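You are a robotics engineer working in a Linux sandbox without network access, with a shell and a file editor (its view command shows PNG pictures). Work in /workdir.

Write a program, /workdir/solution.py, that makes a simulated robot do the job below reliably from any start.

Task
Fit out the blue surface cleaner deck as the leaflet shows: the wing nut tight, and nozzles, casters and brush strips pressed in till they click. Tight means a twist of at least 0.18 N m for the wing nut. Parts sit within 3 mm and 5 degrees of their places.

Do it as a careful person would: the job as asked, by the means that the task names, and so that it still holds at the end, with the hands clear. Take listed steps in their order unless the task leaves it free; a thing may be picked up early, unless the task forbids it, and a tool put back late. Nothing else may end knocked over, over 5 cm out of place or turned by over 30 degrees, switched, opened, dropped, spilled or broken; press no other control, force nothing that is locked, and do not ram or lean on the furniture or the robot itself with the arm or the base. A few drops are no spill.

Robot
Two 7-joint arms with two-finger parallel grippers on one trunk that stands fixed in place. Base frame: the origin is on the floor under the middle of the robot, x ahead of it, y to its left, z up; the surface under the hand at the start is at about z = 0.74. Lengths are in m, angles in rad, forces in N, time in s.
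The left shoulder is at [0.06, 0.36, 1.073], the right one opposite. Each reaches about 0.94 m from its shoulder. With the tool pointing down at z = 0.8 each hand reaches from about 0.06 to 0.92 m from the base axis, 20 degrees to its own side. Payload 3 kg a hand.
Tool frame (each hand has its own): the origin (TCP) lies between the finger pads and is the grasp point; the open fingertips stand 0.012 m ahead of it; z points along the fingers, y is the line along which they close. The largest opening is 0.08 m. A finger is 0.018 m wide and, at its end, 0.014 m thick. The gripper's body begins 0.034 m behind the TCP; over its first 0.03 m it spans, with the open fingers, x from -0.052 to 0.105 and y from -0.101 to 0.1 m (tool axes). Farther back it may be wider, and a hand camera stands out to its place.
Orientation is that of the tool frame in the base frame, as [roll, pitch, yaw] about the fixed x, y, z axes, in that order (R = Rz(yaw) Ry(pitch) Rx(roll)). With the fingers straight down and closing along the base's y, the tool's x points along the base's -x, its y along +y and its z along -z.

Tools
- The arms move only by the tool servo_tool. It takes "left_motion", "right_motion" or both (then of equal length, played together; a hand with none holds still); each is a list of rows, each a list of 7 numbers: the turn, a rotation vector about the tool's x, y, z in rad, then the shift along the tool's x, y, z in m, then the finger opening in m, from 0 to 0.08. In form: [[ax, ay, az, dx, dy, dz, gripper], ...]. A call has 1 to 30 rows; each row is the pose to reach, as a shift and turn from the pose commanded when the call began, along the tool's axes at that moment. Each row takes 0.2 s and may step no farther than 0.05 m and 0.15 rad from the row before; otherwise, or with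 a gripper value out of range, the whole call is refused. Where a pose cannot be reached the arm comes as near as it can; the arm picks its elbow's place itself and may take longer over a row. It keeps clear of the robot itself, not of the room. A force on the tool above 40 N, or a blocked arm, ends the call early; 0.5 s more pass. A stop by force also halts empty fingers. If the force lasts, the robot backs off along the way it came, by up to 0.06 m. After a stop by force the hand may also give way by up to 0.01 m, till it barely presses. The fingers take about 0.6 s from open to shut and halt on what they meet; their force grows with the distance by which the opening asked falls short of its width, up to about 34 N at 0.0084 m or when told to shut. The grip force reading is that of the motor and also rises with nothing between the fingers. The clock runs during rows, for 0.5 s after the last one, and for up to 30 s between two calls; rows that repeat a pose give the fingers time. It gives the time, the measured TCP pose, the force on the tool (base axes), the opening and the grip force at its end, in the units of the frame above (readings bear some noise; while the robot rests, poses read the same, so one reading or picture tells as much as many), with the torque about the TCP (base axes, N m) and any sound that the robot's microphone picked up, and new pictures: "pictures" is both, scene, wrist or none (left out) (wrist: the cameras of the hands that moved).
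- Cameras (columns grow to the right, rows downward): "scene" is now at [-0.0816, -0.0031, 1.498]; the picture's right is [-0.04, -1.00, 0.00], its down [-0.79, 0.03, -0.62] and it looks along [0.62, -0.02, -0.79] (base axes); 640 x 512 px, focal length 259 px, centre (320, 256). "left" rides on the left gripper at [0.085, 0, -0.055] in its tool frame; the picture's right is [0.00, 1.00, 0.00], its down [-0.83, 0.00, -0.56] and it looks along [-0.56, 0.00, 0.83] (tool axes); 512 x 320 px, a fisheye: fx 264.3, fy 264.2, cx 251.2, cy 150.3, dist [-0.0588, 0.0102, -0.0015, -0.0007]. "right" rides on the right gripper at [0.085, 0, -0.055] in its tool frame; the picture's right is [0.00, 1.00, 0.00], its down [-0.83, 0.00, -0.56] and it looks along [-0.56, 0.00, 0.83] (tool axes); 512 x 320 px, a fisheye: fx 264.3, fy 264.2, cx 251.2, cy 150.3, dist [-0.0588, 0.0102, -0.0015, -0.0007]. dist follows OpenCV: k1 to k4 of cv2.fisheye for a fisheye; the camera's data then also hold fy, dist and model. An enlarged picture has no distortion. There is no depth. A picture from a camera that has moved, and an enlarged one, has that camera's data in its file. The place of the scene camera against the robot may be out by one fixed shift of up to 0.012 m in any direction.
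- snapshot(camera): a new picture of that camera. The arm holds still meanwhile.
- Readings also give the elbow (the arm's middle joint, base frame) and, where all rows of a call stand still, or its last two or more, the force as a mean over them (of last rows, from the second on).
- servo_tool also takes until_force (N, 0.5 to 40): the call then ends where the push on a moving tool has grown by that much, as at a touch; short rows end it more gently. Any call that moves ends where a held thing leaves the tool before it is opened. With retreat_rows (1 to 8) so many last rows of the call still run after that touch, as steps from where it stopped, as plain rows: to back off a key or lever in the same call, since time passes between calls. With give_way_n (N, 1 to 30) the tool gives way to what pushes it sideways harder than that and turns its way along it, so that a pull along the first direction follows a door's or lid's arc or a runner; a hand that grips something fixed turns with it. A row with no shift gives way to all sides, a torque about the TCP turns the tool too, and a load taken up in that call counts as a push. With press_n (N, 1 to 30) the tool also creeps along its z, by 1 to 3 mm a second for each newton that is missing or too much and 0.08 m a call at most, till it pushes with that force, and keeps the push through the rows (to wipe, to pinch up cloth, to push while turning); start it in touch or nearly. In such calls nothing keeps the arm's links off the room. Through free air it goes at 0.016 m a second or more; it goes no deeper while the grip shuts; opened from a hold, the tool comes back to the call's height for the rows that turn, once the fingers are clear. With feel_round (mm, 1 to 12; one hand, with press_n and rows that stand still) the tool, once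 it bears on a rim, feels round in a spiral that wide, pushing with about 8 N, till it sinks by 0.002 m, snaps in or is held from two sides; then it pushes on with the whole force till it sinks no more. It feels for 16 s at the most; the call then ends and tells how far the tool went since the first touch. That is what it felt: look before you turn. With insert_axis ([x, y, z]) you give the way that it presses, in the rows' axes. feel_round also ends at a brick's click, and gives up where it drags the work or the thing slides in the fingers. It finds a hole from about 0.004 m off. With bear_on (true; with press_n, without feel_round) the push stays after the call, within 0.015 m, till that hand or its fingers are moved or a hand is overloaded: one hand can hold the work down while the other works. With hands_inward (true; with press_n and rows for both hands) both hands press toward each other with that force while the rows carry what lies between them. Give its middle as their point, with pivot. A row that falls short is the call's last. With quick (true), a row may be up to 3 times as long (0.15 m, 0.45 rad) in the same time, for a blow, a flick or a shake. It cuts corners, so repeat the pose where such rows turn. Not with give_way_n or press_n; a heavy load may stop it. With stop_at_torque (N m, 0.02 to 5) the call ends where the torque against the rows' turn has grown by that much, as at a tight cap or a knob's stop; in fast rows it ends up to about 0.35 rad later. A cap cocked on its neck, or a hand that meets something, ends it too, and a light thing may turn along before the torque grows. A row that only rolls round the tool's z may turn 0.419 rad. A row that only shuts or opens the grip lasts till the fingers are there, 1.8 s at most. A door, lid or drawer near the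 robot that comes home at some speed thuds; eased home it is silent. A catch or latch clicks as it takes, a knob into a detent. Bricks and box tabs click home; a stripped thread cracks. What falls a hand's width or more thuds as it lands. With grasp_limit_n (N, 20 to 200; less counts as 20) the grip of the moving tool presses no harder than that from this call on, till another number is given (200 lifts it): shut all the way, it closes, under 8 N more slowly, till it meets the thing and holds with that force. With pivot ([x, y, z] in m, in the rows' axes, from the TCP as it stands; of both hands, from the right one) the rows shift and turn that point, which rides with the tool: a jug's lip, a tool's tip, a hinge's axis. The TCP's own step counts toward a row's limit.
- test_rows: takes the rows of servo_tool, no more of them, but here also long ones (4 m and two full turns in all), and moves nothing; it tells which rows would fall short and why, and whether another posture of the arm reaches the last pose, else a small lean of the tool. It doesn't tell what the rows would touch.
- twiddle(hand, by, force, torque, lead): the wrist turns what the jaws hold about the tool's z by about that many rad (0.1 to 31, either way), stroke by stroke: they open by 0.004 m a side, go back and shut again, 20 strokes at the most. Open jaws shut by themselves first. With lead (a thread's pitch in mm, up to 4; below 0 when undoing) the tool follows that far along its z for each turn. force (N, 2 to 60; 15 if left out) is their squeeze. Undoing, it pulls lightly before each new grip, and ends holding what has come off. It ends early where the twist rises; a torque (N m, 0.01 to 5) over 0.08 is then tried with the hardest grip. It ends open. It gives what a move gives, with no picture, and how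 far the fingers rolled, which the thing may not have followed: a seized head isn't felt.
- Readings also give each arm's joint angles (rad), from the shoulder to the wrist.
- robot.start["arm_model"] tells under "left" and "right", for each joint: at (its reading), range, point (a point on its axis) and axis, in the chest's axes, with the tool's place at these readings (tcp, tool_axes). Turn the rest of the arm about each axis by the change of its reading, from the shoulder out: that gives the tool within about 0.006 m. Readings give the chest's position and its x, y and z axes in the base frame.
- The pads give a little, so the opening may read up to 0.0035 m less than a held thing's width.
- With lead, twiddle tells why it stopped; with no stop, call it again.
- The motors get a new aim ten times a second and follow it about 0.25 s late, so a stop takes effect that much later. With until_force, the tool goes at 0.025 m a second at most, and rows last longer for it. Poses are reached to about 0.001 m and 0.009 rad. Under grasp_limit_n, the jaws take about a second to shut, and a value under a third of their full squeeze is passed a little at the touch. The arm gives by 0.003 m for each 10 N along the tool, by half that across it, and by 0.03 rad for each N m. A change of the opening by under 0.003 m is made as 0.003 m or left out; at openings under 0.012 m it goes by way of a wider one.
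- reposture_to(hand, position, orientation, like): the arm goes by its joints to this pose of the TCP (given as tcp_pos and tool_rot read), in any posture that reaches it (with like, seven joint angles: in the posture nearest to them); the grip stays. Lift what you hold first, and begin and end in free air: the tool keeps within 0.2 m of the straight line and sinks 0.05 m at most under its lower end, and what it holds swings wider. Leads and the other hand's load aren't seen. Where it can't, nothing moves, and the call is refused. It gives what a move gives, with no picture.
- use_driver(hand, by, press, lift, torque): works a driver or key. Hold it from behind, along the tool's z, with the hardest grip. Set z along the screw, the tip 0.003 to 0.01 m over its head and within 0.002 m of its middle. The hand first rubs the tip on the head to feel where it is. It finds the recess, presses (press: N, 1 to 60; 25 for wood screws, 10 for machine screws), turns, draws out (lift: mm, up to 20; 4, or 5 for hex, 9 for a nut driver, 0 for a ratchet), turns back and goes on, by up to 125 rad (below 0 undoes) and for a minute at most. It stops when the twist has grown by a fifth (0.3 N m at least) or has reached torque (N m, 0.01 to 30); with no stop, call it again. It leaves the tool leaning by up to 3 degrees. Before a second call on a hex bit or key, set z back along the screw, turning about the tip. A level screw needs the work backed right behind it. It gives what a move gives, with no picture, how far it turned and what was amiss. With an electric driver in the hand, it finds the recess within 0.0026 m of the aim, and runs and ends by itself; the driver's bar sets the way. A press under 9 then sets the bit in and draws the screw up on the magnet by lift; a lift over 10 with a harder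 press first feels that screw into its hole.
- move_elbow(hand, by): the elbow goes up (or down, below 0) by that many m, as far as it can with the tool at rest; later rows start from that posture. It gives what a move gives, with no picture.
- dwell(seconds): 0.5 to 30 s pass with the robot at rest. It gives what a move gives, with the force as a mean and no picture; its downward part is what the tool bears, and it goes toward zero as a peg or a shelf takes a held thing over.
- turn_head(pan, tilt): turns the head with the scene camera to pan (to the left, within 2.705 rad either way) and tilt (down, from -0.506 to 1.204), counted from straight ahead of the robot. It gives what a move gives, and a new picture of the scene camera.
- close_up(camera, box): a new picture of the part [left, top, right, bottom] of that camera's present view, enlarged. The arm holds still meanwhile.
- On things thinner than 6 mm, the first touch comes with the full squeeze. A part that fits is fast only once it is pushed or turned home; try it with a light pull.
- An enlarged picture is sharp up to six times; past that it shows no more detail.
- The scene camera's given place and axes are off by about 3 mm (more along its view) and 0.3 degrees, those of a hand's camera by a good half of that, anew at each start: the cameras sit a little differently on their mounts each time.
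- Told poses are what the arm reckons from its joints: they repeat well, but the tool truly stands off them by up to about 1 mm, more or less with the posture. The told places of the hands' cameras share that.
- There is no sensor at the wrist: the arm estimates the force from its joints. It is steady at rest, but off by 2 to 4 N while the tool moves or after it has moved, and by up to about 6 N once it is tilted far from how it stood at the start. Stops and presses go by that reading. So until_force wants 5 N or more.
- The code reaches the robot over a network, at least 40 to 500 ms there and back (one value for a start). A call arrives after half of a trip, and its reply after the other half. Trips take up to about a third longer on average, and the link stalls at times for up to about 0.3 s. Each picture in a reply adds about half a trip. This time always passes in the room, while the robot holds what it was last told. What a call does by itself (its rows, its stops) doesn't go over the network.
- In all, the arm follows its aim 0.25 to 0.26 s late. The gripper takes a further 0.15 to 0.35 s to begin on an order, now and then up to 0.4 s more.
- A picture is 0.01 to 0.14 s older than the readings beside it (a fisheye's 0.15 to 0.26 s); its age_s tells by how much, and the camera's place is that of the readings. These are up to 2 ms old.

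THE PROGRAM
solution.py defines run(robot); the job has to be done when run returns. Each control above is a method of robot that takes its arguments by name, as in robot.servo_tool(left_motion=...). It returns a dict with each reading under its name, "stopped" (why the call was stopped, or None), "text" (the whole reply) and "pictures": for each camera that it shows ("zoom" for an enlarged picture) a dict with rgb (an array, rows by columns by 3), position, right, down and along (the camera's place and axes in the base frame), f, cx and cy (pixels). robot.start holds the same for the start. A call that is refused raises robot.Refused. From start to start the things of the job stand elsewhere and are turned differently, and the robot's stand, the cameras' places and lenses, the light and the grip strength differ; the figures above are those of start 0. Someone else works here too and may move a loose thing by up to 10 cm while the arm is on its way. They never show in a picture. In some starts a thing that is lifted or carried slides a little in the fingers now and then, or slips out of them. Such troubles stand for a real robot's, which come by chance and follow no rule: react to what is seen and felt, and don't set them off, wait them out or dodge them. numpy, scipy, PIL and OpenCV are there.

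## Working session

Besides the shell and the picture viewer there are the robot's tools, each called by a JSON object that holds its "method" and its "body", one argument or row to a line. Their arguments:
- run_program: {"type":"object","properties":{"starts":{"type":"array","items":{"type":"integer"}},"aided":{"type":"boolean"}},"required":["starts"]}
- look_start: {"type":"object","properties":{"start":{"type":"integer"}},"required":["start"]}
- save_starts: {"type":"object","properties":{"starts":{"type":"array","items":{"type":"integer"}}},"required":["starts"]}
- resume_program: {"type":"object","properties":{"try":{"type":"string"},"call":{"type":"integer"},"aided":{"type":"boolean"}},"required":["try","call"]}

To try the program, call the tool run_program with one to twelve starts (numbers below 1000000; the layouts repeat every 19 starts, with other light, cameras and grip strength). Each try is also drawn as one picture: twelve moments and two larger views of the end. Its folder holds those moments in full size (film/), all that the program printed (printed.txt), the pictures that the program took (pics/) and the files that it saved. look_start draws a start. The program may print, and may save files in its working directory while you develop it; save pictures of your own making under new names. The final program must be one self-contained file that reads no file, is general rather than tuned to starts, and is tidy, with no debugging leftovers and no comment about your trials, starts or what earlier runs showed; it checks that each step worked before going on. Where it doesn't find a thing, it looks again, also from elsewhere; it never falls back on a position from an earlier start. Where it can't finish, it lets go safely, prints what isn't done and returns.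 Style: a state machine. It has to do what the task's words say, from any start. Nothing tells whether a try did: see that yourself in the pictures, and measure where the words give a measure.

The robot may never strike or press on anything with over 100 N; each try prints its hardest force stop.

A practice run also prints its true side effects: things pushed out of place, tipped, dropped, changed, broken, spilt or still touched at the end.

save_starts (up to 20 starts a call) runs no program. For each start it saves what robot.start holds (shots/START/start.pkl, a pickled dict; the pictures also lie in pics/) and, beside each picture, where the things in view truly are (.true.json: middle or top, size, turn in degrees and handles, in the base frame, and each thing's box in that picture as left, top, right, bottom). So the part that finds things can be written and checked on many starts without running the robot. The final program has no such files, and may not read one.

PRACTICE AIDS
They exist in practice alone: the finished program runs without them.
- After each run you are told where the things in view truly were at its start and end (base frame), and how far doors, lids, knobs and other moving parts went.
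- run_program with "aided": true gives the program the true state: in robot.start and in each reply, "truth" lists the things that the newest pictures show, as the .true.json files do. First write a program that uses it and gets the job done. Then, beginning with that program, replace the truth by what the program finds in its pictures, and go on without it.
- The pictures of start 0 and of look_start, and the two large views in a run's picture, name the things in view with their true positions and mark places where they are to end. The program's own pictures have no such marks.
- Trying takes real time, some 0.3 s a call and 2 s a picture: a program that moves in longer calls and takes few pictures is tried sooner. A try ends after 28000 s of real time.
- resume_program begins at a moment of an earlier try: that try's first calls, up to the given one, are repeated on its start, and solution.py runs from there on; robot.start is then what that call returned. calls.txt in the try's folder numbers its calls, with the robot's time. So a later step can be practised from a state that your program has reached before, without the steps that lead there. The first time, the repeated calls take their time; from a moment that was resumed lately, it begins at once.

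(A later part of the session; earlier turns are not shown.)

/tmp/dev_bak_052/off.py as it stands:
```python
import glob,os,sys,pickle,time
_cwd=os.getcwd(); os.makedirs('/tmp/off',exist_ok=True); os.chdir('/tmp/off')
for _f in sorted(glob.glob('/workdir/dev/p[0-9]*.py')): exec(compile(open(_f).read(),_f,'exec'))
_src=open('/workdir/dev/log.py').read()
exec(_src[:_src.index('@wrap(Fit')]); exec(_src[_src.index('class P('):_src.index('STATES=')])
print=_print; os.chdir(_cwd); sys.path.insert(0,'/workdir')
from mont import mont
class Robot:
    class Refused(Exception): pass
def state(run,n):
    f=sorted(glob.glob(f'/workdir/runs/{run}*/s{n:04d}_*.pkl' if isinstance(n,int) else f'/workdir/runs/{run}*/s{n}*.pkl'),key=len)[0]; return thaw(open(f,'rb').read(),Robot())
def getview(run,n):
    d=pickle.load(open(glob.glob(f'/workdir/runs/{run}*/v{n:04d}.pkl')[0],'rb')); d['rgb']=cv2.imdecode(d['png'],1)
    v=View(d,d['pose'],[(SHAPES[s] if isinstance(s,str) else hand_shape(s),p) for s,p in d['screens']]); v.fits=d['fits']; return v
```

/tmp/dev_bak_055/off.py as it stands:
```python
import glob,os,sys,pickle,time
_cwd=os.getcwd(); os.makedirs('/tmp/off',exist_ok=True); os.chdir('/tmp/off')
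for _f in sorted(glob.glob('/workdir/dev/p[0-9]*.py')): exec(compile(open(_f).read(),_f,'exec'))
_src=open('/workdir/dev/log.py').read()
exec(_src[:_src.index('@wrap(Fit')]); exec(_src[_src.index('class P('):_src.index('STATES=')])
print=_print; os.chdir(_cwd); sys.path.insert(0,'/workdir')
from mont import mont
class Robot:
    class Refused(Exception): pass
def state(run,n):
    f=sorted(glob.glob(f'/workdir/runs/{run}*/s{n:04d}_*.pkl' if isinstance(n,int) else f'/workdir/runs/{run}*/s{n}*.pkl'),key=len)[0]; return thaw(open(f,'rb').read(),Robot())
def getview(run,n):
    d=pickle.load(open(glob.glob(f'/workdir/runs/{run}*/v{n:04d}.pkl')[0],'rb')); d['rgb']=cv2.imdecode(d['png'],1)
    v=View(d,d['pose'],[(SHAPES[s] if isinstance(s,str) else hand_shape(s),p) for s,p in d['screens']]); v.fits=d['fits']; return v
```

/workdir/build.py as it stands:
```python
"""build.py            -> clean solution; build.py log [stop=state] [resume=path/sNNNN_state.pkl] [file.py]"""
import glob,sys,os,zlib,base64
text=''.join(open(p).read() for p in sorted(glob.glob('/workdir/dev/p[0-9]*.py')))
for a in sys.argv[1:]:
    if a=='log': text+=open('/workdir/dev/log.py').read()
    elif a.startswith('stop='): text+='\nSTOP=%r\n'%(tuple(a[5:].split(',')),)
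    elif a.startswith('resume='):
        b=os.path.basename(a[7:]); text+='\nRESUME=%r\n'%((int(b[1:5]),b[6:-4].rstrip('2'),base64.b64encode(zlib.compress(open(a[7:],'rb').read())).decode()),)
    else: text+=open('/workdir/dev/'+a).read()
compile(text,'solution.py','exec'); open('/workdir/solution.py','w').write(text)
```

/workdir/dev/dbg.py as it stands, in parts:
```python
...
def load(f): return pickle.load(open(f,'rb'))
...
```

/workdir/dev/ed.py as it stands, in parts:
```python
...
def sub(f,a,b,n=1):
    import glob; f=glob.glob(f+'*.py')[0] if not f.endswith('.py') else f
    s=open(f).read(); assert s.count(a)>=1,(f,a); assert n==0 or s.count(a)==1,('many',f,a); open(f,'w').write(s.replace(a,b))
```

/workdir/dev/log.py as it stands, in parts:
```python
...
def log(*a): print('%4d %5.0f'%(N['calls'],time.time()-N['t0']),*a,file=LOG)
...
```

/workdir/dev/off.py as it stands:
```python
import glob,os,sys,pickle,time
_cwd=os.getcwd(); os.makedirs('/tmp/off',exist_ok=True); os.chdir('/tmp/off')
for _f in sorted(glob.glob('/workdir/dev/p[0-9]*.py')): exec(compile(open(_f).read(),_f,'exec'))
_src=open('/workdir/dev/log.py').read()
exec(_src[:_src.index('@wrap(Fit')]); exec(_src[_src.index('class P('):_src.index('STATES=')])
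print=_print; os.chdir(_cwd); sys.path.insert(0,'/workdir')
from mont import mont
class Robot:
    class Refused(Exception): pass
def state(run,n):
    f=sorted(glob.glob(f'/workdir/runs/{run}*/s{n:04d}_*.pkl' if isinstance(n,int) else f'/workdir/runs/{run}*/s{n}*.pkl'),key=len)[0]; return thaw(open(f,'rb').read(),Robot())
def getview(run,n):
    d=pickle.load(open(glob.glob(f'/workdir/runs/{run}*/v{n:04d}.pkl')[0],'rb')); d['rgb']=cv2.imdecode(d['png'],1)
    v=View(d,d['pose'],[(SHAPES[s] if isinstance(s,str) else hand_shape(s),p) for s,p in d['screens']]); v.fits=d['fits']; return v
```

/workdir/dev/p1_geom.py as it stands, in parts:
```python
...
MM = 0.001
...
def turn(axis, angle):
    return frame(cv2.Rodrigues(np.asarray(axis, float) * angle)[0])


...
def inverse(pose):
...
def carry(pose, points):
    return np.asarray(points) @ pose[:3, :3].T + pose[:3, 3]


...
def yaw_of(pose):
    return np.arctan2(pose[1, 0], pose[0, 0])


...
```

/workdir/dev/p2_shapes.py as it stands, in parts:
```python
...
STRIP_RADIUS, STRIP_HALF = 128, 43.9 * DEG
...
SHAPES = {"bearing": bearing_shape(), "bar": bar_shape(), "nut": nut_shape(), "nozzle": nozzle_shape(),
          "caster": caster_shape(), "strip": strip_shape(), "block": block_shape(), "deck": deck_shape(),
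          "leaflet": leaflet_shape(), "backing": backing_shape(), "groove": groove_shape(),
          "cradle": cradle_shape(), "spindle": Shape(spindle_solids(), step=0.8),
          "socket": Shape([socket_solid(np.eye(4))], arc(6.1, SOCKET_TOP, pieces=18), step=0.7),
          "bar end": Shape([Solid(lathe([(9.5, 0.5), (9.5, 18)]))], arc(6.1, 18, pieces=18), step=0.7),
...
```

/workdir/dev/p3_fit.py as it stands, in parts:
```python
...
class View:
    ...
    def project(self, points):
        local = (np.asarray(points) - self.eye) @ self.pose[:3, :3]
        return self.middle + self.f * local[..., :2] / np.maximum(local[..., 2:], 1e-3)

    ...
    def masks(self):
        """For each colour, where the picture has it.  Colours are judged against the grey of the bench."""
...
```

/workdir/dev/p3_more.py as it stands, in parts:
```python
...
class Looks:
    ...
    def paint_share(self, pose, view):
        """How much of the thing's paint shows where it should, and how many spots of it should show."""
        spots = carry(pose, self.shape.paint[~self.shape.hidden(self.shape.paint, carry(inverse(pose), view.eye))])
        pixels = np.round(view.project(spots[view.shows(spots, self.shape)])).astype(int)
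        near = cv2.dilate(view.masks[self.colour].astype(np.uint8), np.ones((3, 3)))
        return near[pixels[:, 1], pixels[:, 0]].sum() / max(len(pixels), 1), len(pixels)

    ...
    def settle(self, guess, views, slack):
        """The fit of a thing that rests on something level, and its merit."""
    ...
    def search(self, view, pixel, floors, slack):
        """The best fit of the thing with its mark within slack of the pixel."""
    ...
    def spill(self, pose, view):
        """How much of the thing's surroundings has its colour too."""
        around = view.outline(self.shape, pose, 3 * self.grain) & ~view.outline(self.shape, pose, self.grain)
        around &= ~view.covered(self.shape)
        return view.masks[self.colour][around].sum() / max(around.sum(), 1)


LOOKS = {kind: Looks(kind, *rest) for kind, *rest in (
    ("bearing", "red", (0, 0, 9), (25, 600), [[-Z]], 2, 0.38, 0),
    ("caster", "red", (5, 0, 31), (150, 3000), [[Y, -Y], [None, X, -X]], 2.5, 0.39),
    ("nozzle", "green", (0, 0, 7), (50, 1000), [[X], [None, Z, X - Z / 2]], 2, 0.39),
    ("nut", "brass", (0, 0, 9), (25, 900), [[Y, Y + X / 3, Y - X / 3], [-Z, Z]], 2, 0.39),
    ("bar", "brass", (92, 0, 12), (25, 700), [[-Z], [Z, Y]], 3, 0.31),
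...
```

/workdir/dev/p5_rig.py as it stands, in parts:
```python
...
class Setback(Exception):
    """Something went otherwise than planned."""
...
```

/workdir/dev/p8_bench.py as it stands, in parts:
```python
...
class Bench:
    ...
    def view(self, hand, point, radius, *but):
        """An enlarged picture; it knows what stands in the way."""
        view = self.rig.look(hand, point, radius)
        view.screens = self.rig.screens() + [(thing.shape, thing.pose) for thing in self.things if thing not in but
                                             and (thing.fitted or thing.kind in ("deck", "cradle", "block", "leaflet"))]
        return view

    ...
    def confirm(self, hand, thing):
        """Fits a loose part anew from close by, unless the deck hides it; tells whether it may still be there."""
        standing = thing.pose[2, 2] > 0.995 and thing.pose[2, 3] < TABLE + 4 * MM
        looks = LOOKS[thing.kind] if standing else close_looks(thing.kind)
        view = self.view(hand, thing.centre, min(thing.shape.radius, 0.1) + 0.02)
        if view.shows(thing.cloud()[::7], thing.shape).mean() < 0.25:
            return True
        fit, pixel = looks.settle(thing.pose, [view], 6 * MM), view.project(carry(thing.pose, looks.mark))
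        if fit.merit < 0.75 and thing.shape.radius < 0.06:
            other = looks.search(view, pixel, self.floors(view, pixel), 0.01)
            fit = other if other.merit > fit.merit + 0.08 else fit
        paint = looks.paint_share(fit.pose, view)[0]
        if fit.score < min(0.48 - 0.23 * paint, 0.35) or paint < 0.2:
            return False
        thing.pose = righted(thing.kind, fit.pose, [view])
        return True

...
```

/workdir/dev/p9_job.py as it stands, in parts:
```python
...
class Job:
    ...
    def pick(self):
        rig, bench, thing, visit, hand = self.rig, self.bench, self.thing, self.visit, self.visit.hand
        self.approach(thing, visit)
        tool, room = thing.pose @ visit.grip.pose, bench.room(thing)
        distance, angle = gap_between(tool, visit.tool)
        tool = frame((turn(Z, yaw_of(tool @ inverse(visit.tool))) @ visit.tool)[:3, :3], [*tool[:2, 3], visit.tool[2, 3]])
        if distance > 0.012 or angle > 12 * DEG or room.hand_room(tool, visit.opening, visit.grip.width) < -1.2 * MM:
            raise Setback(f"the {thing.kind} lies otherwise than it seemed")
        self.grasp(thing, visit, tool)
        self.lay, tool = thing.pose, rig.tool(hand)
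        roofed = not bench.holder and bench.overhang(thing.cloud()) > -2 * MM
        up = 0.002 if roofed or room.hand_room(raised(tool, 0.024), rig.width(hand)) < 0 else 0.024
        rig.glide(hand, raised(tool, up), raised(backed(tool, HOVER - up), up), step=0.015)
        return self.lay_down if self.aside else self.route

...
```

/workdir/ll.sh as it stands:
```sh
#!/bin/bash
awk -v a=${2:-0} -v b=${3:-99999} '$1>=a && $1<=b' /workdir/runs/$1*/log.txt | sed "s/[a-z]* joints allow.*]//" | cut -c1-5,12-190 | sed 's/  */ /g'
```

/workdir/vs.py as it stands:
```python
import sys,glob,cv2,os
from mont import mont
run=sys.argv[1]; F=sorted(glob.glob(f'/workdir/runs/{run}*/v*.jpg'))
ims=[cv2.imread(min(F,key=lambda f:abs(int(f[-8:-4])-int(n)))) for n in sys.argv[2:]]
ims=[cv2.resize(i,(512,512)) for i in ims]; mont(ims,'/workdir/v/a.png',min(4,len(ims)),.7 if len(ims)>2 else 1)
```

```bash
cd /workdir; python vs.py 058_start48 617 618 621; sed -n 1,148p dev/p3_more.py
```

```text
# ---------------------------------------------------------------- telling things by colour and outline

GRIP_LEEWAY = [0.03, 0.1, 0.05, 3 * MM, 0.5 * MM, 3 * MM]


def resting(shape, down):
    """The shape as it rests on the side that faces about that way, with its lowest point at z = 0."""
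    planes = ConvexHull(shape.corners).equations
    climb = planes[:, :3] @ unit(down)
    depth = -(planes[:, :3] @ shape.cloud.mean(axis=0) + planes[:, 3])
    pose = swing(planes[(climb / depth).argmax(), :3], -Z)
    return shift(z=-carry(pose, shape.corners)[:, 2].min()) @ pose


def look_up(maps, layers, pixels):
    """Values from maps that have an empty border of one pixel."""
    at = np.clip(np.round(pixels).astype(int) + 1, 0, np.array(maps.shape[:0:-1]) - 1)
    return maps[layers, at[..., 1], at[..., 0]]


class Looks:
    """How a kind of thing shows: a patch of colour with an area in a range (mm2) round a mark.

    It rests on one of the sides that are listed, the likely ones first; None stands for upright as drawn.
    It looks the same again after a turn by period.  Grain is the size of the finest detail that tells,
    and least is the merit from which on a fit counts.
    """

    def __init__(self, kind, colour, mark, areas, sides, grain, least, period=360):
        self.shape, self.colour, self.mark, self.least = SHAPES[kind], colour, np.array(mark) * MM, least
        self.areas, self.grain, self.period = np.array(areas) * MM ** 2, grain * MM, period * DEG
        self.rests = [[np.eye(4) if down is None else resting(self.shape, down) for down in group] for group in sides]

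    def paint_share(self, pose, view):
        """How much of the thing's paint shows where it should, and how many spots of it should show."""
        spots = carry(pose, self.shape.paint[~self.shape.hidden(self.shape.paint, carry(inverse(pose), view.eye))])
        pixels = np.round(view.project(spots[view.shows(spots, self.shape)])).astype(int)
        near = cv2.dilate(view.masks[self.colour].astype(np.uint8), np.ones((3, 3)))
        return near[pixels[:, 1], pixels[:, 0]].sum() / max(len(pixels), 1), len(pixels)

    def evidence(self, view, grain):
        """Maps of where an edge of each of eight directions, or else the paint, lies within grain pixels."""
        dx, dy = view.slope(grain / 3)
        most = (dx * dx + dy * dy).argmax(axis=2)[..., None]
        dx, dy = (np.take_along_axis(d, most, axis=2)[..., 0] for d in (dx, dy))
        steep, way = np.hypot(dx, dy), np.arctan2(dy, dx)
        maps = [np.minimum(steep / 22, 1) * (steep > 8) * (np.abs(np.cos(way - k * np.pi / 8)) > 0.93) for k in range(8)]
        reach = cv2.getStructuringElement(cv2.MORPH_ELLIPSE, (2 * int(grain / 2) + 1,) * 2)
        maps = [cv2.dilate(m.astype(np.float32), reach) for m in maps] + [view.masks[self.colour]]
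        return np.pad(np.array(maps, np.float32) * ~view.covered(self.shape), ((0, 0), (1, 1), (1, 1)))

    def witnesses(self, view, pose):
        """Points on the thing's edges and paint that face the view, the map of evidence for each, and its weight."""
        shape, eye = self.shape, carry(inverse(pose), view.eye)
        shown, paint = shape.visible(eye), shape.paint[~shape.hidden(shape.paint, eye)]
        shown = shown[::len(shown) // 150 + 1]
        points = carry(pose, shape.points[shown])
        along = view.project(points + shape.along[shown] @ pose[:3, :3].T * 1e-4) - view.project(points)
        ways = np.round(np.arctan2(along[:, 1], along[:, 0]) * 8 / np.pi + 4).astype(int) % 8
        counts = [len(shown), len(paint)]
        return (np.vstack([points, carry(pose, paint)]), np.append(ways, np.full(len(paint), 8)),
                np.repeat([2, 1] / np.maximum(counts, 1), counts))

    def guesses(self, view, pixel, floor, rests, slack):
        """Poses on that floor with the mark within slack of the pixel, the most promising first."""
        shape, found = self.shape, []
        scale = view.scale(view.on_level(pixel, floor))
        grain = max(self.grain * scale, 2)
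        maps = self.evidence(view, grain)
        steps = np.arange(-np.ceil(slack * scale / grain), np.ceil(slack * scale / grain) + 1) * grain
        shifts = cuboid(steps, steps, (0,))[:, :2]
        turns = int(self.period * norm(shape.corners - self.mark).max() * scale / grain / 1.5) + 1
        for rest, yaw in itertools.product(rests, np.arange(turns) * self.period / turns):
            pose = shift(z=floor) @ turn(Z, yaw) @ rest
            mark = carry(pose, self.mark)
            pose = shift(*view.on_level(pixel, mark[2]) - mark) @ pose
            points, layers, weights = self.witnesses(view, pose)
            merit = look_up(maps, layers, view.project(points) + shifts[:, None]) @ weights
            pose = shift(*view.on_level(pixel + shifts[merit.argmax()], mark[2]) - carry(pose, self.mark)) @ pose
            found.append((merit.max(), pose))
        return [pose for _, pose in sorted(found, key=lambda guess: -guess[0])]

    def settle(self, guess, views, slack):
        """The fit of a thing that rests on something level, and its merit."""
        reaches = [reach for reach in (24, 12, 6, 3, 1.5, 0.8) if 0.3 * self.grain <= reach * MM <= 1.5 * slack]
        tilt, yaw = 0.3 * MM / self.shape.radius, slack / self.shape.radius if self.period else 1e-4
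        fit = Fit(self.shape, guess, views, [tilt, tilt, yaw, slack, slack, 0.2 * MM], reaches)
        paint = max(self.paint_share(fit.pose, view)[0] for view in views)
        fit.merit = fit.score * min(0.6 + 0.6 * paint, 1) * min(fit.seen / 0.5, 1)
        return fit

    def polish(self, fit, views):
        """Tries for a better fit from the pose found, and from slightly turned ones."""
        centre = carry(fit.pose, self.shape.centre)
        for way in (0, 1, -1) if self.period else (0,):
            guess = turn_about(centre, Z * way * self.grain / self.shape.radius) @ fit.pose
            fit = max(fit, self.settle(guess, views, self.grain), key=lambda fit: fit.merit)
        return fit

    def search(self, view, pixel, floors, slack):
        """The best fit of the thing with its mark within slack of the pixel."""
        best = None
        for rests in self.rests:
            for floor in floors:
                tried = []
                for guess in self.guesses(view, pixel, floor, rests, slack):
                    if len(tried) < 3 or len(tried) < 6 and all(gap_between(guess, other)[1] > 0.3 for other in tried):
                        tried.append(guess)
                fit = max((self.settle(guess, [view], 2 * self.grain) for guess in tried), key=lambda fit: fit.merit)
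                fit = self.polish(fit, [view])
                best = fit if best is None or fit.merit > best.merit else best
            if best.merit > 0.55:
                break
        return best

    def ranked(self, views, poses, shifts, grain, screened=True):
        """The poses, each with the best of these shifts, in the order of the evidence that the views give for them."""
        maps, found = [self.evidence(view, grain * view.scale(poses[0][:3, 3])) for view in views], []
        for pose in poses:
            votes = 0
            for view, evidence in zip(views, maps):
                points, layers, weights = self.witnesses(view, pose)
                weights = weights * view.shows(points, self.shape) if screened else weights
                votes = votes + look_up(evidence, layers, view.project(points + shifts[:, None])) @ weights
            found.append((votes.max(), shift(*shifts[votes.argmax()]) @ pose))
        return [pose for _, pose in sorted(found, key=lambda guess: -guess[0])]

    def in_grip(self, views, tool, held):
        """The fit of a thing that was last known at held in the tool's frame, and may have slid between the pads."""
        shape, grain = self.shape, 0.6 * self.grain
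        first = best = Fit(shape, tool @ held, views, GRIP_LEEWAY, (3, 1.5, 0.8, 0.6), tool)
        steps = np.arange(-7, 8) * grain
        shifts = cuboid(steps, (0,), steps) @ tool[:3, :3].T
        for spins_tried in ((0,), (-15, 15, -30, 30))[:1 + (shape.radius < 0.06)]:
            if best.score > 0.62:
                break
            poses = [tool @ turn(Y, pitch) @ held @ turn(Z, spin * DEG)
                     for pitch, spin in itertools.product(np.arange(-16, 17) * grain / shape.radius, spins_tried)]
            guesses = self.ranked(views, poses, shifts, grain)[:20]
            guesses += [tool @ shift(*slid) @ held for slid in cuboid(steps[1::2], (0,), steps[1::2]) if 0 in spins_tried]
            for guess in guesses:
                fit = Fit(shape, guess, views, GRIP_LEEWAY, (2, 1.5, 0.8, 0.6), tool)
                if fit.score * min(fit.seen / max(first.seen, 0.01), 1) > best.score + (0.1 if best is first else 0):
                    best = fit
        return best
```

View /workdir/v/a.png

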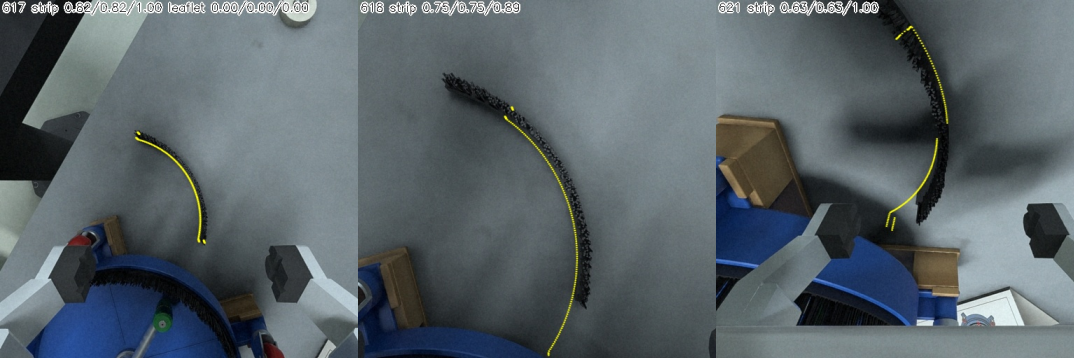

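```bash
cd /workdir; grep -n "def spill" -A14 dev/p3_more.py; sed -n '/^LOOKS/,$p' dev/p3_more.py; sed -n '/^class Fit/,$p' dev/p3_fit.py; sed -n 40,55p dev/p2_shapes.py; cat > /tmp/t5.py <<'E'
exec(open('/workdir/dev/off.py').read())
np.set_printoptions(precision=3,suppress=True,linewidth=200)
L=LOOKS['strip']
job=state('058_start48','0618_pick'); th=job.thing
for n in (617,618,621):
    v=getview('058_start48',n); v.known=[]
    for al in range(-60,61,10):
        pose=th.pose@turn(Z,al/STRIP_RADIUS)
        f=L.settle(pose,[v],6*MM)
        print(n,al,round(yaw_of(inverse(th.pose)@f.pose)*STRIP_RADIUS,1),'merit %.2f score %.2f seen %.2f paint %.2f spill %.2f'%(f.merit,f.score,f.seen,L.paint_share(f.pose,v)[0],L.spill(f.pose,v)))
E
python /tmp/t5.py
```

```text
224:    def spill(self, pose, view):
225-        """How much of the thing's surroundings has its colour too."""
226-        around = view.outline(self.shape, pose, 3 * self.grain) & ~view.outline(self.shape, pose, self.grain)
227-        around &= ~view.covered(self.shape)
228-        return view.masks[self.colour][around].sum() / max(around.sum(), 1)
229-
230-
231-LOOKS = {kind: Looks(kind, *rest) for kind, *rest in (
232-    ("bearing", "red", (0, 0, 9), (25, 600), [[-Z]], 2, 0.38, 0),
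233-    ("caster", "red", (5, 0, 31), (150, 3000), [[Y, -Y], [None, X, -X]], 2.5, 0.39),
234-    ("nozzle", "green", (0, 0, 7), (50, 1000), [[X], [None, Z, X - Z / 2]], 2, 0.39),
235-    ("nut", "brass", (0, 0, 9), (25, 900), [[Y, Y + X / 3, Y - X / 3], [-Z, Z]], 2, 0.39),
236-    ("bar", "brass", (92, 0, 12), (25, 700), [[-Z], [Z, Y]], 3, 0.31),
237-    ("strip", "black", (115, 0, 16), (500, 16000), [[-Z], [Z, X, -X]], 4, 0.75),
238-    ("backing", "black", (115, 0, 16), (500, 16000), [], 2.5, 0.4),
LOOKS = {kind: Looks(kind, *rest) for kind, *rest in (
    ("bearing", "red", (0, 0, 9), (25, 600), [[-Z]], 2, 0.38, 0),
    ("caster", "red", (5, 0, 31), (150, 3000), [[Y, -Y], [None, X, -X]], 2.5, 0.39),
    ("nozzle", "green", (0, 0, 7), (50, 1000), [[X], [None, Z, X - Z / 2]], 2, 0.39),
    ("nut", "brass", (0, 0, 9), (25, 900), [[Y, Y + X / 3, Y - X / 3], [-Z, Z]], 2, 0.39),
    ("bar", "brass", (92, 0, 12), (25, 700), [[-Z], [Z, Y]], 3, 0.31),
    ("strip", "black", (115, 0, 16), (500, 16000), [[-Z], [Z, X, -X]], 4, 0.75),
    ("backing", "black", (115, 0, 16), (500, 16000), [], 2.5, 0.4),
    ("block", "wood", (0, 0, 22), (6000, 45000), [[-Z]], 5, 0.5, 180),
    ("deck", "blue", (0, 0, 55), (30000, 120000), [[None]], 4, 0.3, 90),
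    ("stand", "bright", (0, 0, 14), (250, 3200), [[None]], 3, 0.7, 0),
    ("leaflet", "white", (78, 0, 135), (40000, 300000), [[None]], 10, 0.5))}


def close_looks(kind):
    return LOOKS["backing" if kind == "strip" else kind]


def righted(kind, pose, views):
    """The bar looks much the same upside down, but its ends are plain below: its pose, turned over if need be."""
    face, votes = np.array([r * MM * heading(a * 30 * DEG) for r in (1.5, 3, 4.5, 6) for a in range(12)]), 0
    for view, end in itertools.product(views, (-0.092, 0.092) if kind == "bar" else ()):
        facing = unit(carry(inverse(pose), view.eye) - [end, 0, 0.009])[2]
        spots = carry(pose, face + [end, 0, 0.018 if facing > 0 else 0.0005])
        if abs(facing) > 0.35 and view.shows(spots, SHAPES[kind]).all():
            dim, bright = np.percentile(sample(view.rgb[..., 1].astype(np.float32), view.project(spots)[None]), (10, 90))
            votes += np.sign(facing) * np.sign(0.83 * bright - dim)
    return pose @ turn_about(9.25 * MM * Z, np.pi * X) if votes < 0 else pose
class Fit:
    """A pose fitted to pictures: score is the share of the edges in view that were found, seen the share in view."""

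    def __init__(self, shape, guess, views, leeway, reaches, axes=None):
        """leeway: how far the guess may be out, as three turns and three shifts along these axes."""
        basis = np.kron(np.eye(2), np.eye(3) if axes is None else axes[:3, :3])
        stiffness = basis @ np.diag(1 / np.square(leeway)) @ basis.T
        pose, home = guess, carry(guess, shape.centre)
        for reach in reaches:
            matches = [Match(shape, pose, view, reach * MM) for view in views]
            for _ in range(3):
                centre = carry(pose, shape.centre)
                lhs = stiffness.copy()
                rhs = -stiffness @ np.concatenate([rotvec_of(pose @ inverse(guess)), centre - home])
                for match in matches:
                    a, b = match.equations(pose, centre)
                    lhs, rhs = lhs + a, rhs + b
                step = np.linalg.solve(lhs, rhs)
                pose = shift(*step[3:]) @ turn_about(centre, step[:3]) @ pose
        found = sum((m.share * (m.clear > 0) * (np.abs(m.misses(pose)) < 0.45 * m.span)).sum() for m in matches)
        self.pose, self.matches = pose, matches
        self.score = found / max(sum(m.share.sum() for m in matches), 1e-6)
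        self.seen = sum(m.shown for m in matches) / max(sum(m.whole for m in matches), 1e-6)
def caster_shape():
    hub = shift(5, 0, 29) @ ALONG_Y
    cheek = [(-10.4, 5), (10.4, 5), (11, 32), (5, 36), (-1, 32)]
    return Shape([Solid(carry(hub, lathe([(15.4, -8), (18, -6), (18, 6), (15.4, 8)], 48)), painted=True),
                  Solid(lathe([(12.4, 0), (13, 0.6), (13, 6.1), (12.4, 6.7)])),
                  Solid(lathe([(4, -18), (5, -17), (5, 0.5)], 24)),
                  Solid(plate(cheek, (9.5, 11.7))), Solid(plate(cheek, (-11.7, -9.5)))])


def strip_solids(hides):
    """A strip's origin is the centre of its curve, at the level of its foot; its middle lies on +x."""
    angles = np.linspace(-STRIP_HALF, STRIP_HALF, 13)
    return [Solid([(STRIP_RADIUS + r) * heading(a) + z * Z for r in radii for a in ends for z in zs], True, False, hides)
            for radii, zs in (((-3.7, 4), (0, 15.6)), ((-2.5, 2.5), (15.6, 36))) for ends in zip(angles, angles[1:])]


617 -60 -59.8 merit 0.61 score 0.61 seen 0.66 paint 0.67 spill 0.12
617 -50 -48.8 merit 0.66 score 0.66 seen 0.70 paint 0.72 spill 0.12
617 -40 -39.8 merit 0.68 score 0.68 seen 0.73 paint 0.73 spill 0.12
617 -30 -29.6 merit 0.72 score 0.72 seen 0.77 paint 0.75 spill 0.12
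617 -20 -19.6 merit 0.73 score 0.73 seen 0.81 paint 0.74 spill 0.13
617 -10 -9.2 merit 0.74 score 0.74 seen 0.84 paint 0.76 spill 0.08
617 0 -0.2 merit 0.76 score 0.76 seen 0.92 paint 0.77 spill 0.05
617 10 10.0 merit 0.75 score 0.75 seen 1.00 paint 0.76 spill 0.06
617 20 19.6 merit 0.78 score 0.78 seen 1.00 paint 0.83 spill 0.04
617 30 30.2 merit 0.77 score 0.77 seen 1.00 paint 0.86 spill 0.04
617 40 39.6 merit 0.78 score 0.78 seen 1.00 paint 0.90 spill 0.01
617 50 47.4 merit 0.83 score 0.83 seen 1.00 paint 0.95 spill 0.01
617 60 59.7 merit 0.74 score 0.74 seen 1.00 paint 0.92 spill 0.02
618 -60 -58.1 merit 0.64 score 0.64 seen 0.67 paint 0.66 spill 0.04
618 -50 -49.5 merit 0.65 score 0.65 seen 0.70 paint 0.65 spill 0.04
618 -40 -38.9 merit 0.68 score 0.69 seen 0.73 paint 0.65 spill 0.04
618 -30 -29.8 merit 0.70 score 0.70 seen 0.77 paint 0.67 spill 0.04
618 -20 -19.5 merit 0.72 score 0.72 seen 0.81 paint 0.67 spill 0.04
618 -10 -10.8 merit 0.74 score 0.74 seen 0.84 paint 0.70 spill 0.05
618 0 0.0 merit 0.74 score 0.74 seen 0.89 paint 0.69 spill 0.05
618 10 9.5 merit 0.71 score 0.71 seen 1.00 paint 0.69 spill 0.06
618 20 21.1 merit 0.71 score 0.71 seen 1.00 paint 0.75 spill 0.04
618 30 28.9 merit 0.73 score 0.73 seen 1.00 paint 0.76 spill 0.05
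618 40 41.6 merit 0.71 score 0.71 seen 1.00 paint 0.82 spill 0.01
618 50 48.1 merit 0.76 score 0.76 seen 1.00 paint 0.87 spill 0.01
618 60 58.8 merit 0.70 score 0.70 seen 1.00 paint 0.83 spill 0.02
621 -60 -59.6 merit 0.39 score 0.39 seen 0.78 paint 0.87 spill 0.34
621 -50 -50.0 merit 0.42 score 0.42 seen 0.82 paint 0.87 spill 0.34
621 -40 -38.6 merit 0.46 score 0.46 seen 0.89 paint 0.85 spill 0.33
621 -30 -29.1 merit 0.45 score 0.45 seen 0.98 paint 0.89 spill 0.29
621 -20 -18.1 merit 0.49 score 0.49 seen 1.00 paint 0.85 spill 0.25
621 -10 -7.2 merit 0.55 score 0.55 seen 1.00 paint 0.85 spill 0.24
621 0 2.2 merit 0.63 score 0.63 seen 1.00 paint 0.83 spill 0.23
621 10 13.4 merit 0.65 score 0.65 seen 1.00 paint 0.80 spill 0.23
621 20 23.4 merit 0.72 score 0.72 seen 0.91 paint 0.84 spill 0.18
621 30 33.6 merit 0.77 score 0.77 seen 0.81 paint 0.82 spill 0.16
621 40 38.7 merit 0.82 score 0.82 seen 0.78 paint 0.88 spill 0.14
621 50 49.1 merit 0.86 score 0.86 seen 0.74 paint 0.92 spill 0.11
621 60 62.1 merit 0.81 score 0.81 seen 0.69 paint 0.90 spill 0.10
```

```bash
cd /workdir/dev; python - <<'E'
from ed import *
sub('p3_more','''        return view.masks[self.colour][around].sum() / max(around.sum(), 1)
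''','''        return view.masks[self.colour][around].sum() / max(around.sum(), 1)

    def along_curve(self, fit, view):
        """A strip's edges fit nearly as well when it is slid along its curve; its paint tells where it ends."""
        def worth(fit):
            return fit.merit + self.paint_share(fit.pose, view)[0] - self.spill(fit.pose, view)

        slid = (self.settle(fit.pose @ turn(Z, along / STRIP_RADIUS), [view], 6 * MM) for along in range(-72, 73, 6))
        best = max(slid, key=worth)
        return best if worth(best) > worth(fit) + 0.08 else fit
''')
E
sed -n '/^@wrap(Fit/,/^class P(/p' log.py | head -60; cat ed.py; ls ../runs | tail -30 | tr '\n' ' '; python -c "
import pickle; t=pickle.load(open('/workdir/dev/truths.pkl','rb')); print(type(t), list(t)[:30]); k=list(t)[0]; print(str(t[k])[:600])"
```

```text
@wrap(Fit,'__init__')
def _(f,s,shape,*a,**k): f(s,shape,*a,**k); FITS.append((s,shape))
@wrap(Bench,'view')
def _(f,s,*a): v=f(s,*a); VIEWS.append((N['calls'],v)); return v
@wrap(Bench,'head_view')
def _(f,s,*a): v=f(s,*a); VIEWS.append((N['calls'],v)); return v
@wrap(Bench,'add')
def _(f,s,k,p): t=f(s,k,p); log('   + ',k,t.centre,'yaw %.0f'%(yaw_of(p)/DEG),'z',p[2,:3].round(1)); return t
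@wrap(Bench,'forget')
def _(f,s,t): log('   - ',t.kind,t.centre); f(s,t)
@wrap(Rig,'call')
def _(f,s,c,**k):
    if c!='close_up': flush()
    t=s.reading['clock']; N['calls']+=1
    try: return f(s,c,**k)
    except s.robot.Refused as e: log('     REFUSED',c,e); raise
    finally:
        r=s.reading
        if c not in('close_up','turn_head'):
            o={a:b for a,b in k.items() if 'motion' not in a and a not in('position','orientation','like','hand','insert_axis')}
            h=k.get('hand') or ('left' if 'left_motion' in k else 'right')
            extra=[l[:150] for l in r.get('text','').split('\n') if l and not l.startswith(('left_','right_','left joints','right joints','chest','head','clock','stops so')) and not (r['stopped'] and l.startswith('stopped in'))]
            log('      ',c[:5],h[0],o or '','dt %.1f'%(r['clock']-t),np.array(r[h+'_tcp_pos']).round(4).tolist(),'F',r[h+'_ft_force'],'Tz',r[h+'_ft_torque'][2],'w',r[h+'_grip_width'],'j7',r[h+'_joint angles'][6],(r['stopped'] or '')[:95],*extra)
@wrap(Job,'height_over')
def _(f,s,h,seat):
    d=inverse(seat)@s.rig.load_pose(h); z=f(s,h,seat); log('     over %.1f'%(z/MM),(d[:2,3]/MM).round(1),(rotvec_of(d)/DEG).round(1)); return z
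@wrap(Job,'measure_load')
def _(f,s,h,*a):
    A=s.rig.load_pose(h); T=inverse(s.rig.tool(h)); r=f(s,h,*a); B=s.rig.load_pose(h); c=s.rig.loads[h].thing.shape.centre
    log('     in hand',((carry(T@B,c)-carry(T@A,c))/MM).round(1),(rotvec_of(T@B@inverse(T@A))/DEG).round(1)); return r
@wrap(Job,'sight_seat')
def _(f,s,h,seat): r=f(s,h,seat); log('     seat moved',((r-seat)[:3,3]/MM).round(1)); return r
@wrap(Pilot,'aim')
def _(f,s,p,e): r=f(s,p,e); log('   aim',(p-s.bench.deck.pose[:3,3]).round(2),r); return r
class P(pickle.Pickler):
import os; os.chdir('/workdir/dev')
def sub(f,a,b,n=1):
    import glob; f=glob.glob(f+'*.py')[0] if not f.endswith('.py') else f
    s=open(f).read(); assert s.count(a)>=1,(f,a); assert n==0 or s.count(a)==1,('many',f,a); open(f,'w').write(s.replace(a,b))
050_start40 050_start42 050_start43 050_start44 051_start22 051_start27 051_start28 051_start29 052_start30 052_start31 052_start32 052_start33 053_start31 053_start33 053_start34 053_start35 054_start34 055_start36 055_start37 055_start39 055_start45 056_start33 056_start34 056_start37 056_start45 057_start37 058_start46 058_start47 058_start48 058_start49 <class 'dict'> [0, 1, 2, 3, 4, 5, 6, 7, 8, 9, 10, 11, 12, 13, 14, 15, 16, 17, 18]
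[{'name': 'ball bearing', 'centre': [0.351, -0.113, 0.744], 'size': [0.032, 0.032, 0.009], 'yaw': 126.0, 'tilt': 0, 'foot_top_z': [0.74, 0.749], 'done': 1}, {'name': 'spray bar', 'centre': [0.569, -0.439, 0.749], 'size': [0.203, 0.026, 0.018], 'yaw': 0.0, 'tilt': 0, 'foot_top_z': [0.74, 0.758], 'done': 1}, {'name': 'wing nut', 'centre': [0.401, -0.32, 0.747], 'size': [0.04, 0.015, 0.02], 'yaw': -104.0, 'tilt': 90, 'foot_top_z': [0.74, 0.755], 'done': 1}, {'name': 'cleaner nozzle', 'centre': [0.668, -0.521, 0.75], 'size': [0.021, 0.021, 0.028], 'yaw': 29.0, 'tilt': 90, 'foot_top_z': [0.74, 0.76
```

```bash
cd /workdir; grep -n "def flush" -A22 dev/log.py; cat > /tmp/t6.py <<'E'
exec(open('/workdir/dev/off.py').read())
import re
np.set_printoptions(precision=3,suppress=True,linewidth=200)
L=LOOKS['strip']; tot=0; T=0
for run in sys.argv[1:]:
  for d in sorted(glob.glob(f'/workdir/runs/{run}*')):
    name=os.path.basename(d)
    for l in open(d+'/log.txt'):
        m=re.search(r'view (\d+) strip ([\d.]+)/',l)
        if not m or float(m.group(2))<0.5: continue
        n=int(m.group(1))
        try: v=getview(name,n)
        except Exception as e: continue
        v.known=[]
        fs=[f for f in v.fits if f[0]=='strip']
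        if not fs: continue
        pose=fs[0][1]
        if pose[2,2]<0.99: continue
        f=L.settle(pose,[v],3*MM); t=time.time()
        g=L.along_curve(f,v); T+=time.time()-t; tot+=1
        w=lambda f:'m%.2f p%.2f s%.2f seen%.2f'%(f.merit,L.paint_share(f.pose,v)[0],L.spill(f.pose,v),f.seen)
        if g is not f: print(name,n,'slid %.1f'%(yaw_of(inverse(f.pose)@g.pose)*STRIP_RADIUS),w(f),'->',w(g),carry(f.pose,L.shape.centre),carry(g.pose,L.shape.centre),flush=True)
print(tot,T/max(tot,1))
E
(timeout 560 python /tmp/t6.py 058 056 > /tmp/o1.txt 2>&1 &  timeout 560 python /tmp/t6.py 053 052 051 > /tmp/o2.txt 2>&1; wait); cat /tmp/o1.txt /tmp/o2.txt | cut -c1-190
```

```text
20:def flush():
21-    for n,v in VIEWS:
22-        best={}
23-        for f,shape in FITS:
24-            if any(m.view is v for m in f.matches):
25-                q=getattr(f,'merit',f.score)
26-                if id(shape) not in best or q>best[id(shape)][0]: best[id(shape)]=(q,f,shape)
27-        B=sorted(best.values(),key=lambda b:-b[0])[:2]
28-        im=draw(v,[(b[2],b[1].pose) for b in B]); txt=' '.join('%s %.2f/%.2f/%.2f'%(NAMES.get(id(b[2])),b[0],b[1].score,b[1].seen) for b in B)
29-        cv2.putText(im,'%d %s'%(n,txt),(3,16),0,.55,(255,255,255),3); cv2.putText(im,'%d %s'%(n,txt),(3,16),0,.55,(0,0,0),1)
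30-        cv2.imwrite('v%04d.jpg'%n,im); log('     view',n,txt,*[carry(b[1].pose,b[2].centre).round(4) for b in B[:1]])
31-        pickle.dump(dict(f=v.f,cx=v.middle[0]+.5,cy=v.middle[1]+.5,pose=v.pose,png=cv2.imencode('.png',v.rgb)[1],screens=[(NAMES.get(id(s)) or s.opening,p) for s,p in v.screens],fits=[(NAMES.get(id(b[2])),b[1].pose) for b in B]),open('v%04d.pkl'%n,'wb'))
32-    FITS.clear(); VIEWS.clear()
33-def wrap(cls,name):
34-    def deco(g):
35-        f=getattr(cls,name); w=lambda *a,**k:g(f,*a,**k); w.__name__=name; setattr(cls,name,w)
36-    return deco
37-_hs=hand_shape
38-def hand_shape(o): s=_hs(o); s.opening=o; return s
39-@wrap(Fit,'__init__')
40-def _(f,s,shape,*a,**k): f(s,shape,*a,**k); FITS.append((s,shape))
41-@wrap(Bench,'view')
42-def _(f,s,*a): v=f(s,*a); VIEWS.append((N['calls'],v)); return v
058_start48 618 slid 47.3 m0.75 p0.70 s0.05 seen0.90 -> m0.77 p0.84 s0.01 seen1.00 [0.489 0.134 0.758] [0.457 0.16  0.758]
058_start48 621 slid 46.6 m0.64 p0.84 s0.23 seen1.00 -> m0.85 p0.93 s0.11 seen0.74 [0.49  0.133 0.758] [0.459 0.158 0.758]
058_start49 582 slid -41.3 m0.72 p0.98 s0.15 seen0.83 -> m0.89 p1.00 s0.17 seen0.69 [0.505 0.199 0.758] [0.47  0.201 0.758]
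117 0.27699269596328085
053_start31 610 slid 49.2 m0.67 p0.70 s0.03 seen1.00 -> m0.81 p0.93 s0.01 seen1.00 [0.541 0.213 0.758] [0.499 0.218 0.758]
052_start30 46 slid -38.0 m0.78 p0.97 s0.12 seen0.63 -> m0.76 p0.97 s0.00 seen0.77 [0.5   0.45  0.758] [0.469 0.441 0.758]
052_start30 571 slid -58.0 m0.72 p0.98 s0.19 seen0.83 -> m0.83 p1.00 s0.14 seen0.62 [0.505 0.199 0.758] [0.455 0.205 0.758]
051_start27 536 slid -3.8 m0.58 p0.86 s0.03 seen1.00 -> m0.87 p0.98 s0.04 seen1.00 [0.585 0.13  0.758] [0.585 0.128 0.758]
051_start29 646 slid 41.9 m0.73 p0.72 s0.04 seen0.98 -> m0.78 p0.89 s0.01 seen1.00 [0.488 0.14  0.758] [0.459 0.162 0.758]
156 0.2756829735560295
```

```bash
cd /workdir/dev; python - <<'E'
from ed import *
sub('p3_more','return fit.merit + self.paint_share(fit.pose, view)[0] - self.spill(fit.pose, view)','return fit.merit + fit.seen + self.paint_share(fit.pose, view)[0] - self.spill(fit.pose, view)')
E
cd ..; (timeout 560 python /tmp/t6.py 058 056 055 050 049 > /tmp/o1.txt 2>&1 &  timeout 560 python /tmp/t6.py 053 052 051 048 047 > /tmp/o2.txt 2>&1; wait); cat /tmp/o1.txt /tmp/o2.txt | cut -c1-190
```

```text
058_start48 618 slid 47.3 m0.75 p0.70 s0.05 seen0.90 -> m0.77 p0.84 s0.01 seen1.00 [0.489 0.134 0.758] [0.457 0.16  0.758]
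058_start48 621 slid 46.6 m0.64 p0.84 s0.23 seen1.00 -> m0.85 p0.93 s0.11 seen0.74 [0.49  0.133 0.758] [0.459 0.158 0.758]
056_start33 39 slid -48.2 m0.54 p0.68 s0.09 seen0.69 -> m0.45 p0.62 s0.06 seen0.94 [ 0.788 -0.147  0.758] [ 0.746 -0.149  0.758]
055_start37 785 slid 4.8 m0.56 p0.86 s0.11 seen1.00 -> m0.65 p0.89 s0.09 seen1.00 [0.562 0.329 0.758] [0.558 0.329 0.758]
050_start40 551 slid 2.9 m0.54 p0.87 s0.18 seen1.00 -> m0.62 p0.88 s0.16 seen1.00 [0.456 0.294 0.758] [0.459 0.295 0.758]
050_start42 508 slid 8.4 m0.72 p0.89 s0.00 seen1.00 -> m0.77 p0.93 s0.00 seen1.00 [0.812 0.344 0.758] [0.81  0.337 0.758]
050_start42 528 slid 57.5 m0.66 p0.66 s0.03 seen1.00 -> m0.70 p0.92 s0.00 seen1.00 [0.814 0.141 0.758] [0.778 0.175 0.758]
050_start42 529 slid 71.7 m0.63 p0.57 s0.02 seen0.91 -> m0.65 p0.89 s0.00 seen0.96 [0.818 0.135 0.758] [0.776 0.175 0.758]
050_start44 37 slid 48.2 m0.52 p0.58 s0.21 seen0.65 -> m0.59 p0.65 s0.15 seen0.52 [ 0.871 -0.108  0.758] [ 0.914 -0.102  0.758]
332 0.25861831027341176
053_start31 610 slid 49.2 m0.67 p0.70 s0.03 seen1.00 -> m0.81 p0.93 s0.01 seen1.00 [0.541 0.213 0.758] [0.499 0.218 0.758]
052_start30 46 slid -38.0 m0.78 p0.97 s0.12 seen0.63 -> m0.76 p0.97 s0.00 seen0.77 [0.5   0.45  0.758] [0.469 0.441 0.758]
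051_start27 536 slid -3.8 m0.58 p0.86 s0.03 seen1.00 -> m0.87 p0.98 s0.04 seen1.00 [0.585 0.13  0.758] [0.585 0.128 0.758]
051_start29 646 slid 41.9 m0.73 p0.72 s0.04 seen0.98 -> m0.78 p0.89 s0.01 seen1.00 [0.488 0.14  0.758] [0.459 0.162 0.758]
156 0.2615563808343349
```

```bash
cd /workdir/dev; python - <<'E'
from ed import *
sub('p3_more','''        slid = (self.settle(fit.pose @ turn(Z, along / STRIP_RADIUS)''','''        if self.shape is not SHAPES["strip"] or abs(fit.pose[2, 2]) < 0.99:
            return fit
        slid = (self.settle(fit.pose @ turn(Z, along / STRIP_RADIUS)''')
sub('p3_more','''            if best.merit > 0.55:
                break
        return best
''','''            if best.merit > 0.55:
                break
        return self.along_curve(best, view)
''')
sub('p8','''        fit, pixel = looks.settle(thing.pose, [view], 6 * MM), view.project(carry(thing.pose, looks.mark))
''','''        fit = looks.along_curve(looks.settle(thing.pose, [view], 6 * MM), view)
        pixel = view.project(carry(thing.pose, looks.mark))
''')
E
cd ..; for r in 056_start33 056_start45 058_start46 058_start47; do for n in $(grep -E "lies otherwise" runs/$r/log.txt | awk '{print $1}'); do echo "-- $r"; ./ll.sh $r $((n-40)) $n | grep -E "== (pick|drag|make_room)|view|\+ |##" | tail -5 | cut -c1-160; done; done
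```

```text
-- 056_start33
 150 view 150 nut 0.76/0.76/1.00 [ 0.343 -0.407 0.747]
 150 == pick nut right tilt 33 cost 2.5 at [0.345, -0.407, 0.756] spot [0.0, 0.0, 7.0] w 15 
 154 view 154 nut 0.78/0.83/1.00 [ 0.341 -0.408 0.747]
 154 ## pick: the nut lies otherwise than it seemed
 154 == pick nut right tilt 30 cost 1.1 at [0.336, -0.41, 0.756] spot [0.0, 0.0, 16.0] w 40 
-- 056_start33
 154 ## pick: the nut lies otherwise than it seemed
 154 == pick nut right tilt 30 cost 1.1 at [0.336, -0.41, 0.756] spot [0.0, 0.0, 16.0] w 40 
 160 view 160 nut 0.76/0.76/1.00 [ 0.341 -0.407 0.748]
 160 ## pick: the nut lies otherwise than it seemed
 160 == pick nut right tilt 33 cost 2.5 at [0.344, -0.407, 0.756] spot [0.0, 0.0, 7.0] w 15 
-- 056_start45
 96 == pick nut left tilt 22 cost 1.2 at [0.305, -0.194, 0.756] spot [0.0, 0.0, 16.0] w 40 aside
 104 view 104 nut 0.89/0.89/1.00 [ 0.303 -0.187 0.748]
 104 ## pick: the nut lies otherwise than it seemed
 104 == make_room
 104 == pick nut right tilt 30 cost 1.6 at [0.306, -0.192, 0.756] spot [0.0, 0.0, 16.0] w 40 aside
-- 056_start45
 130 view 130 nut 0.59/0.59/1.00 [ 0.447 -0.414 0.748]
 130 == pick nut right tilt 30 cost 1.9 at [0.453, -0.414, 0.756] spot [0.0, 0.0, 16.0] w 40 
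 135 view 135 nut 0.86/0.86/1.00 [ 0.447 -0.415 0.748]
 135 ## pick: the nut lies otherwise than it seemed
 135 == pick nut right tilt 14 cost 1.9 at [0.444, -0.415, 0.755] spot [0.0, 0.0, 7.0] w 15 
-- 058_start46
 136 view 136 nut 0.67/0.67/1.00 [ 0.499 -0.45 0.748]
 136 == pick nut right tilt 30 cost 0.9 at [0.502, -0.445, 0.756] spot [0.0, 0.0, 16.0] w 40 
 141 view 141 nut 0.86/0.86/1.00 [ 0.499 -0.45 0.747]
 141 ## pick: the nut lies otherwise than it seemed
 141 == pick nut right tilt 1 cost 1.6 at [0.498, -0.453, 0.753] spot [0.0, 0.0, 7.0] w 15 
-- 058_start47
 48 view 48 strip 0.94/0.94/1.00 [0.509 0.238 0.758]
 48 == pick bearing left tilt 0 cost 0.1 at [0.33, -0.09, 0.753] spot [0.0, 0.0, 5.0] w 32 
 52 view 52 bearing 0.95/0.95/1.00 [ 0.332 -0.09 0.745]
 52 ## pick: the bearing lies otherwise than it seemed
 52 == pick bearing left tilt 1 cost 0.2 at [0.332, -0.09, 0.754] spot [0.0, 0.0, 5.0] w 32 
```

```bash
cd /workdir/dev; python - <<'E'
from ed import *
sub('p9','''< -1.2 * MM:
            raise Setback(f"the {thing.kind} lies otherwise than it seemed")''','''< -1.2 * MM:
            if self.setbacks > 1:
                self.pilot.failed.append((hand, visit.hover))
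            raise Setback(f"the {thing.kind} lies otherwise than it seemed")''')
E
cd ..; python build.py log
```

```text
(no output)
```

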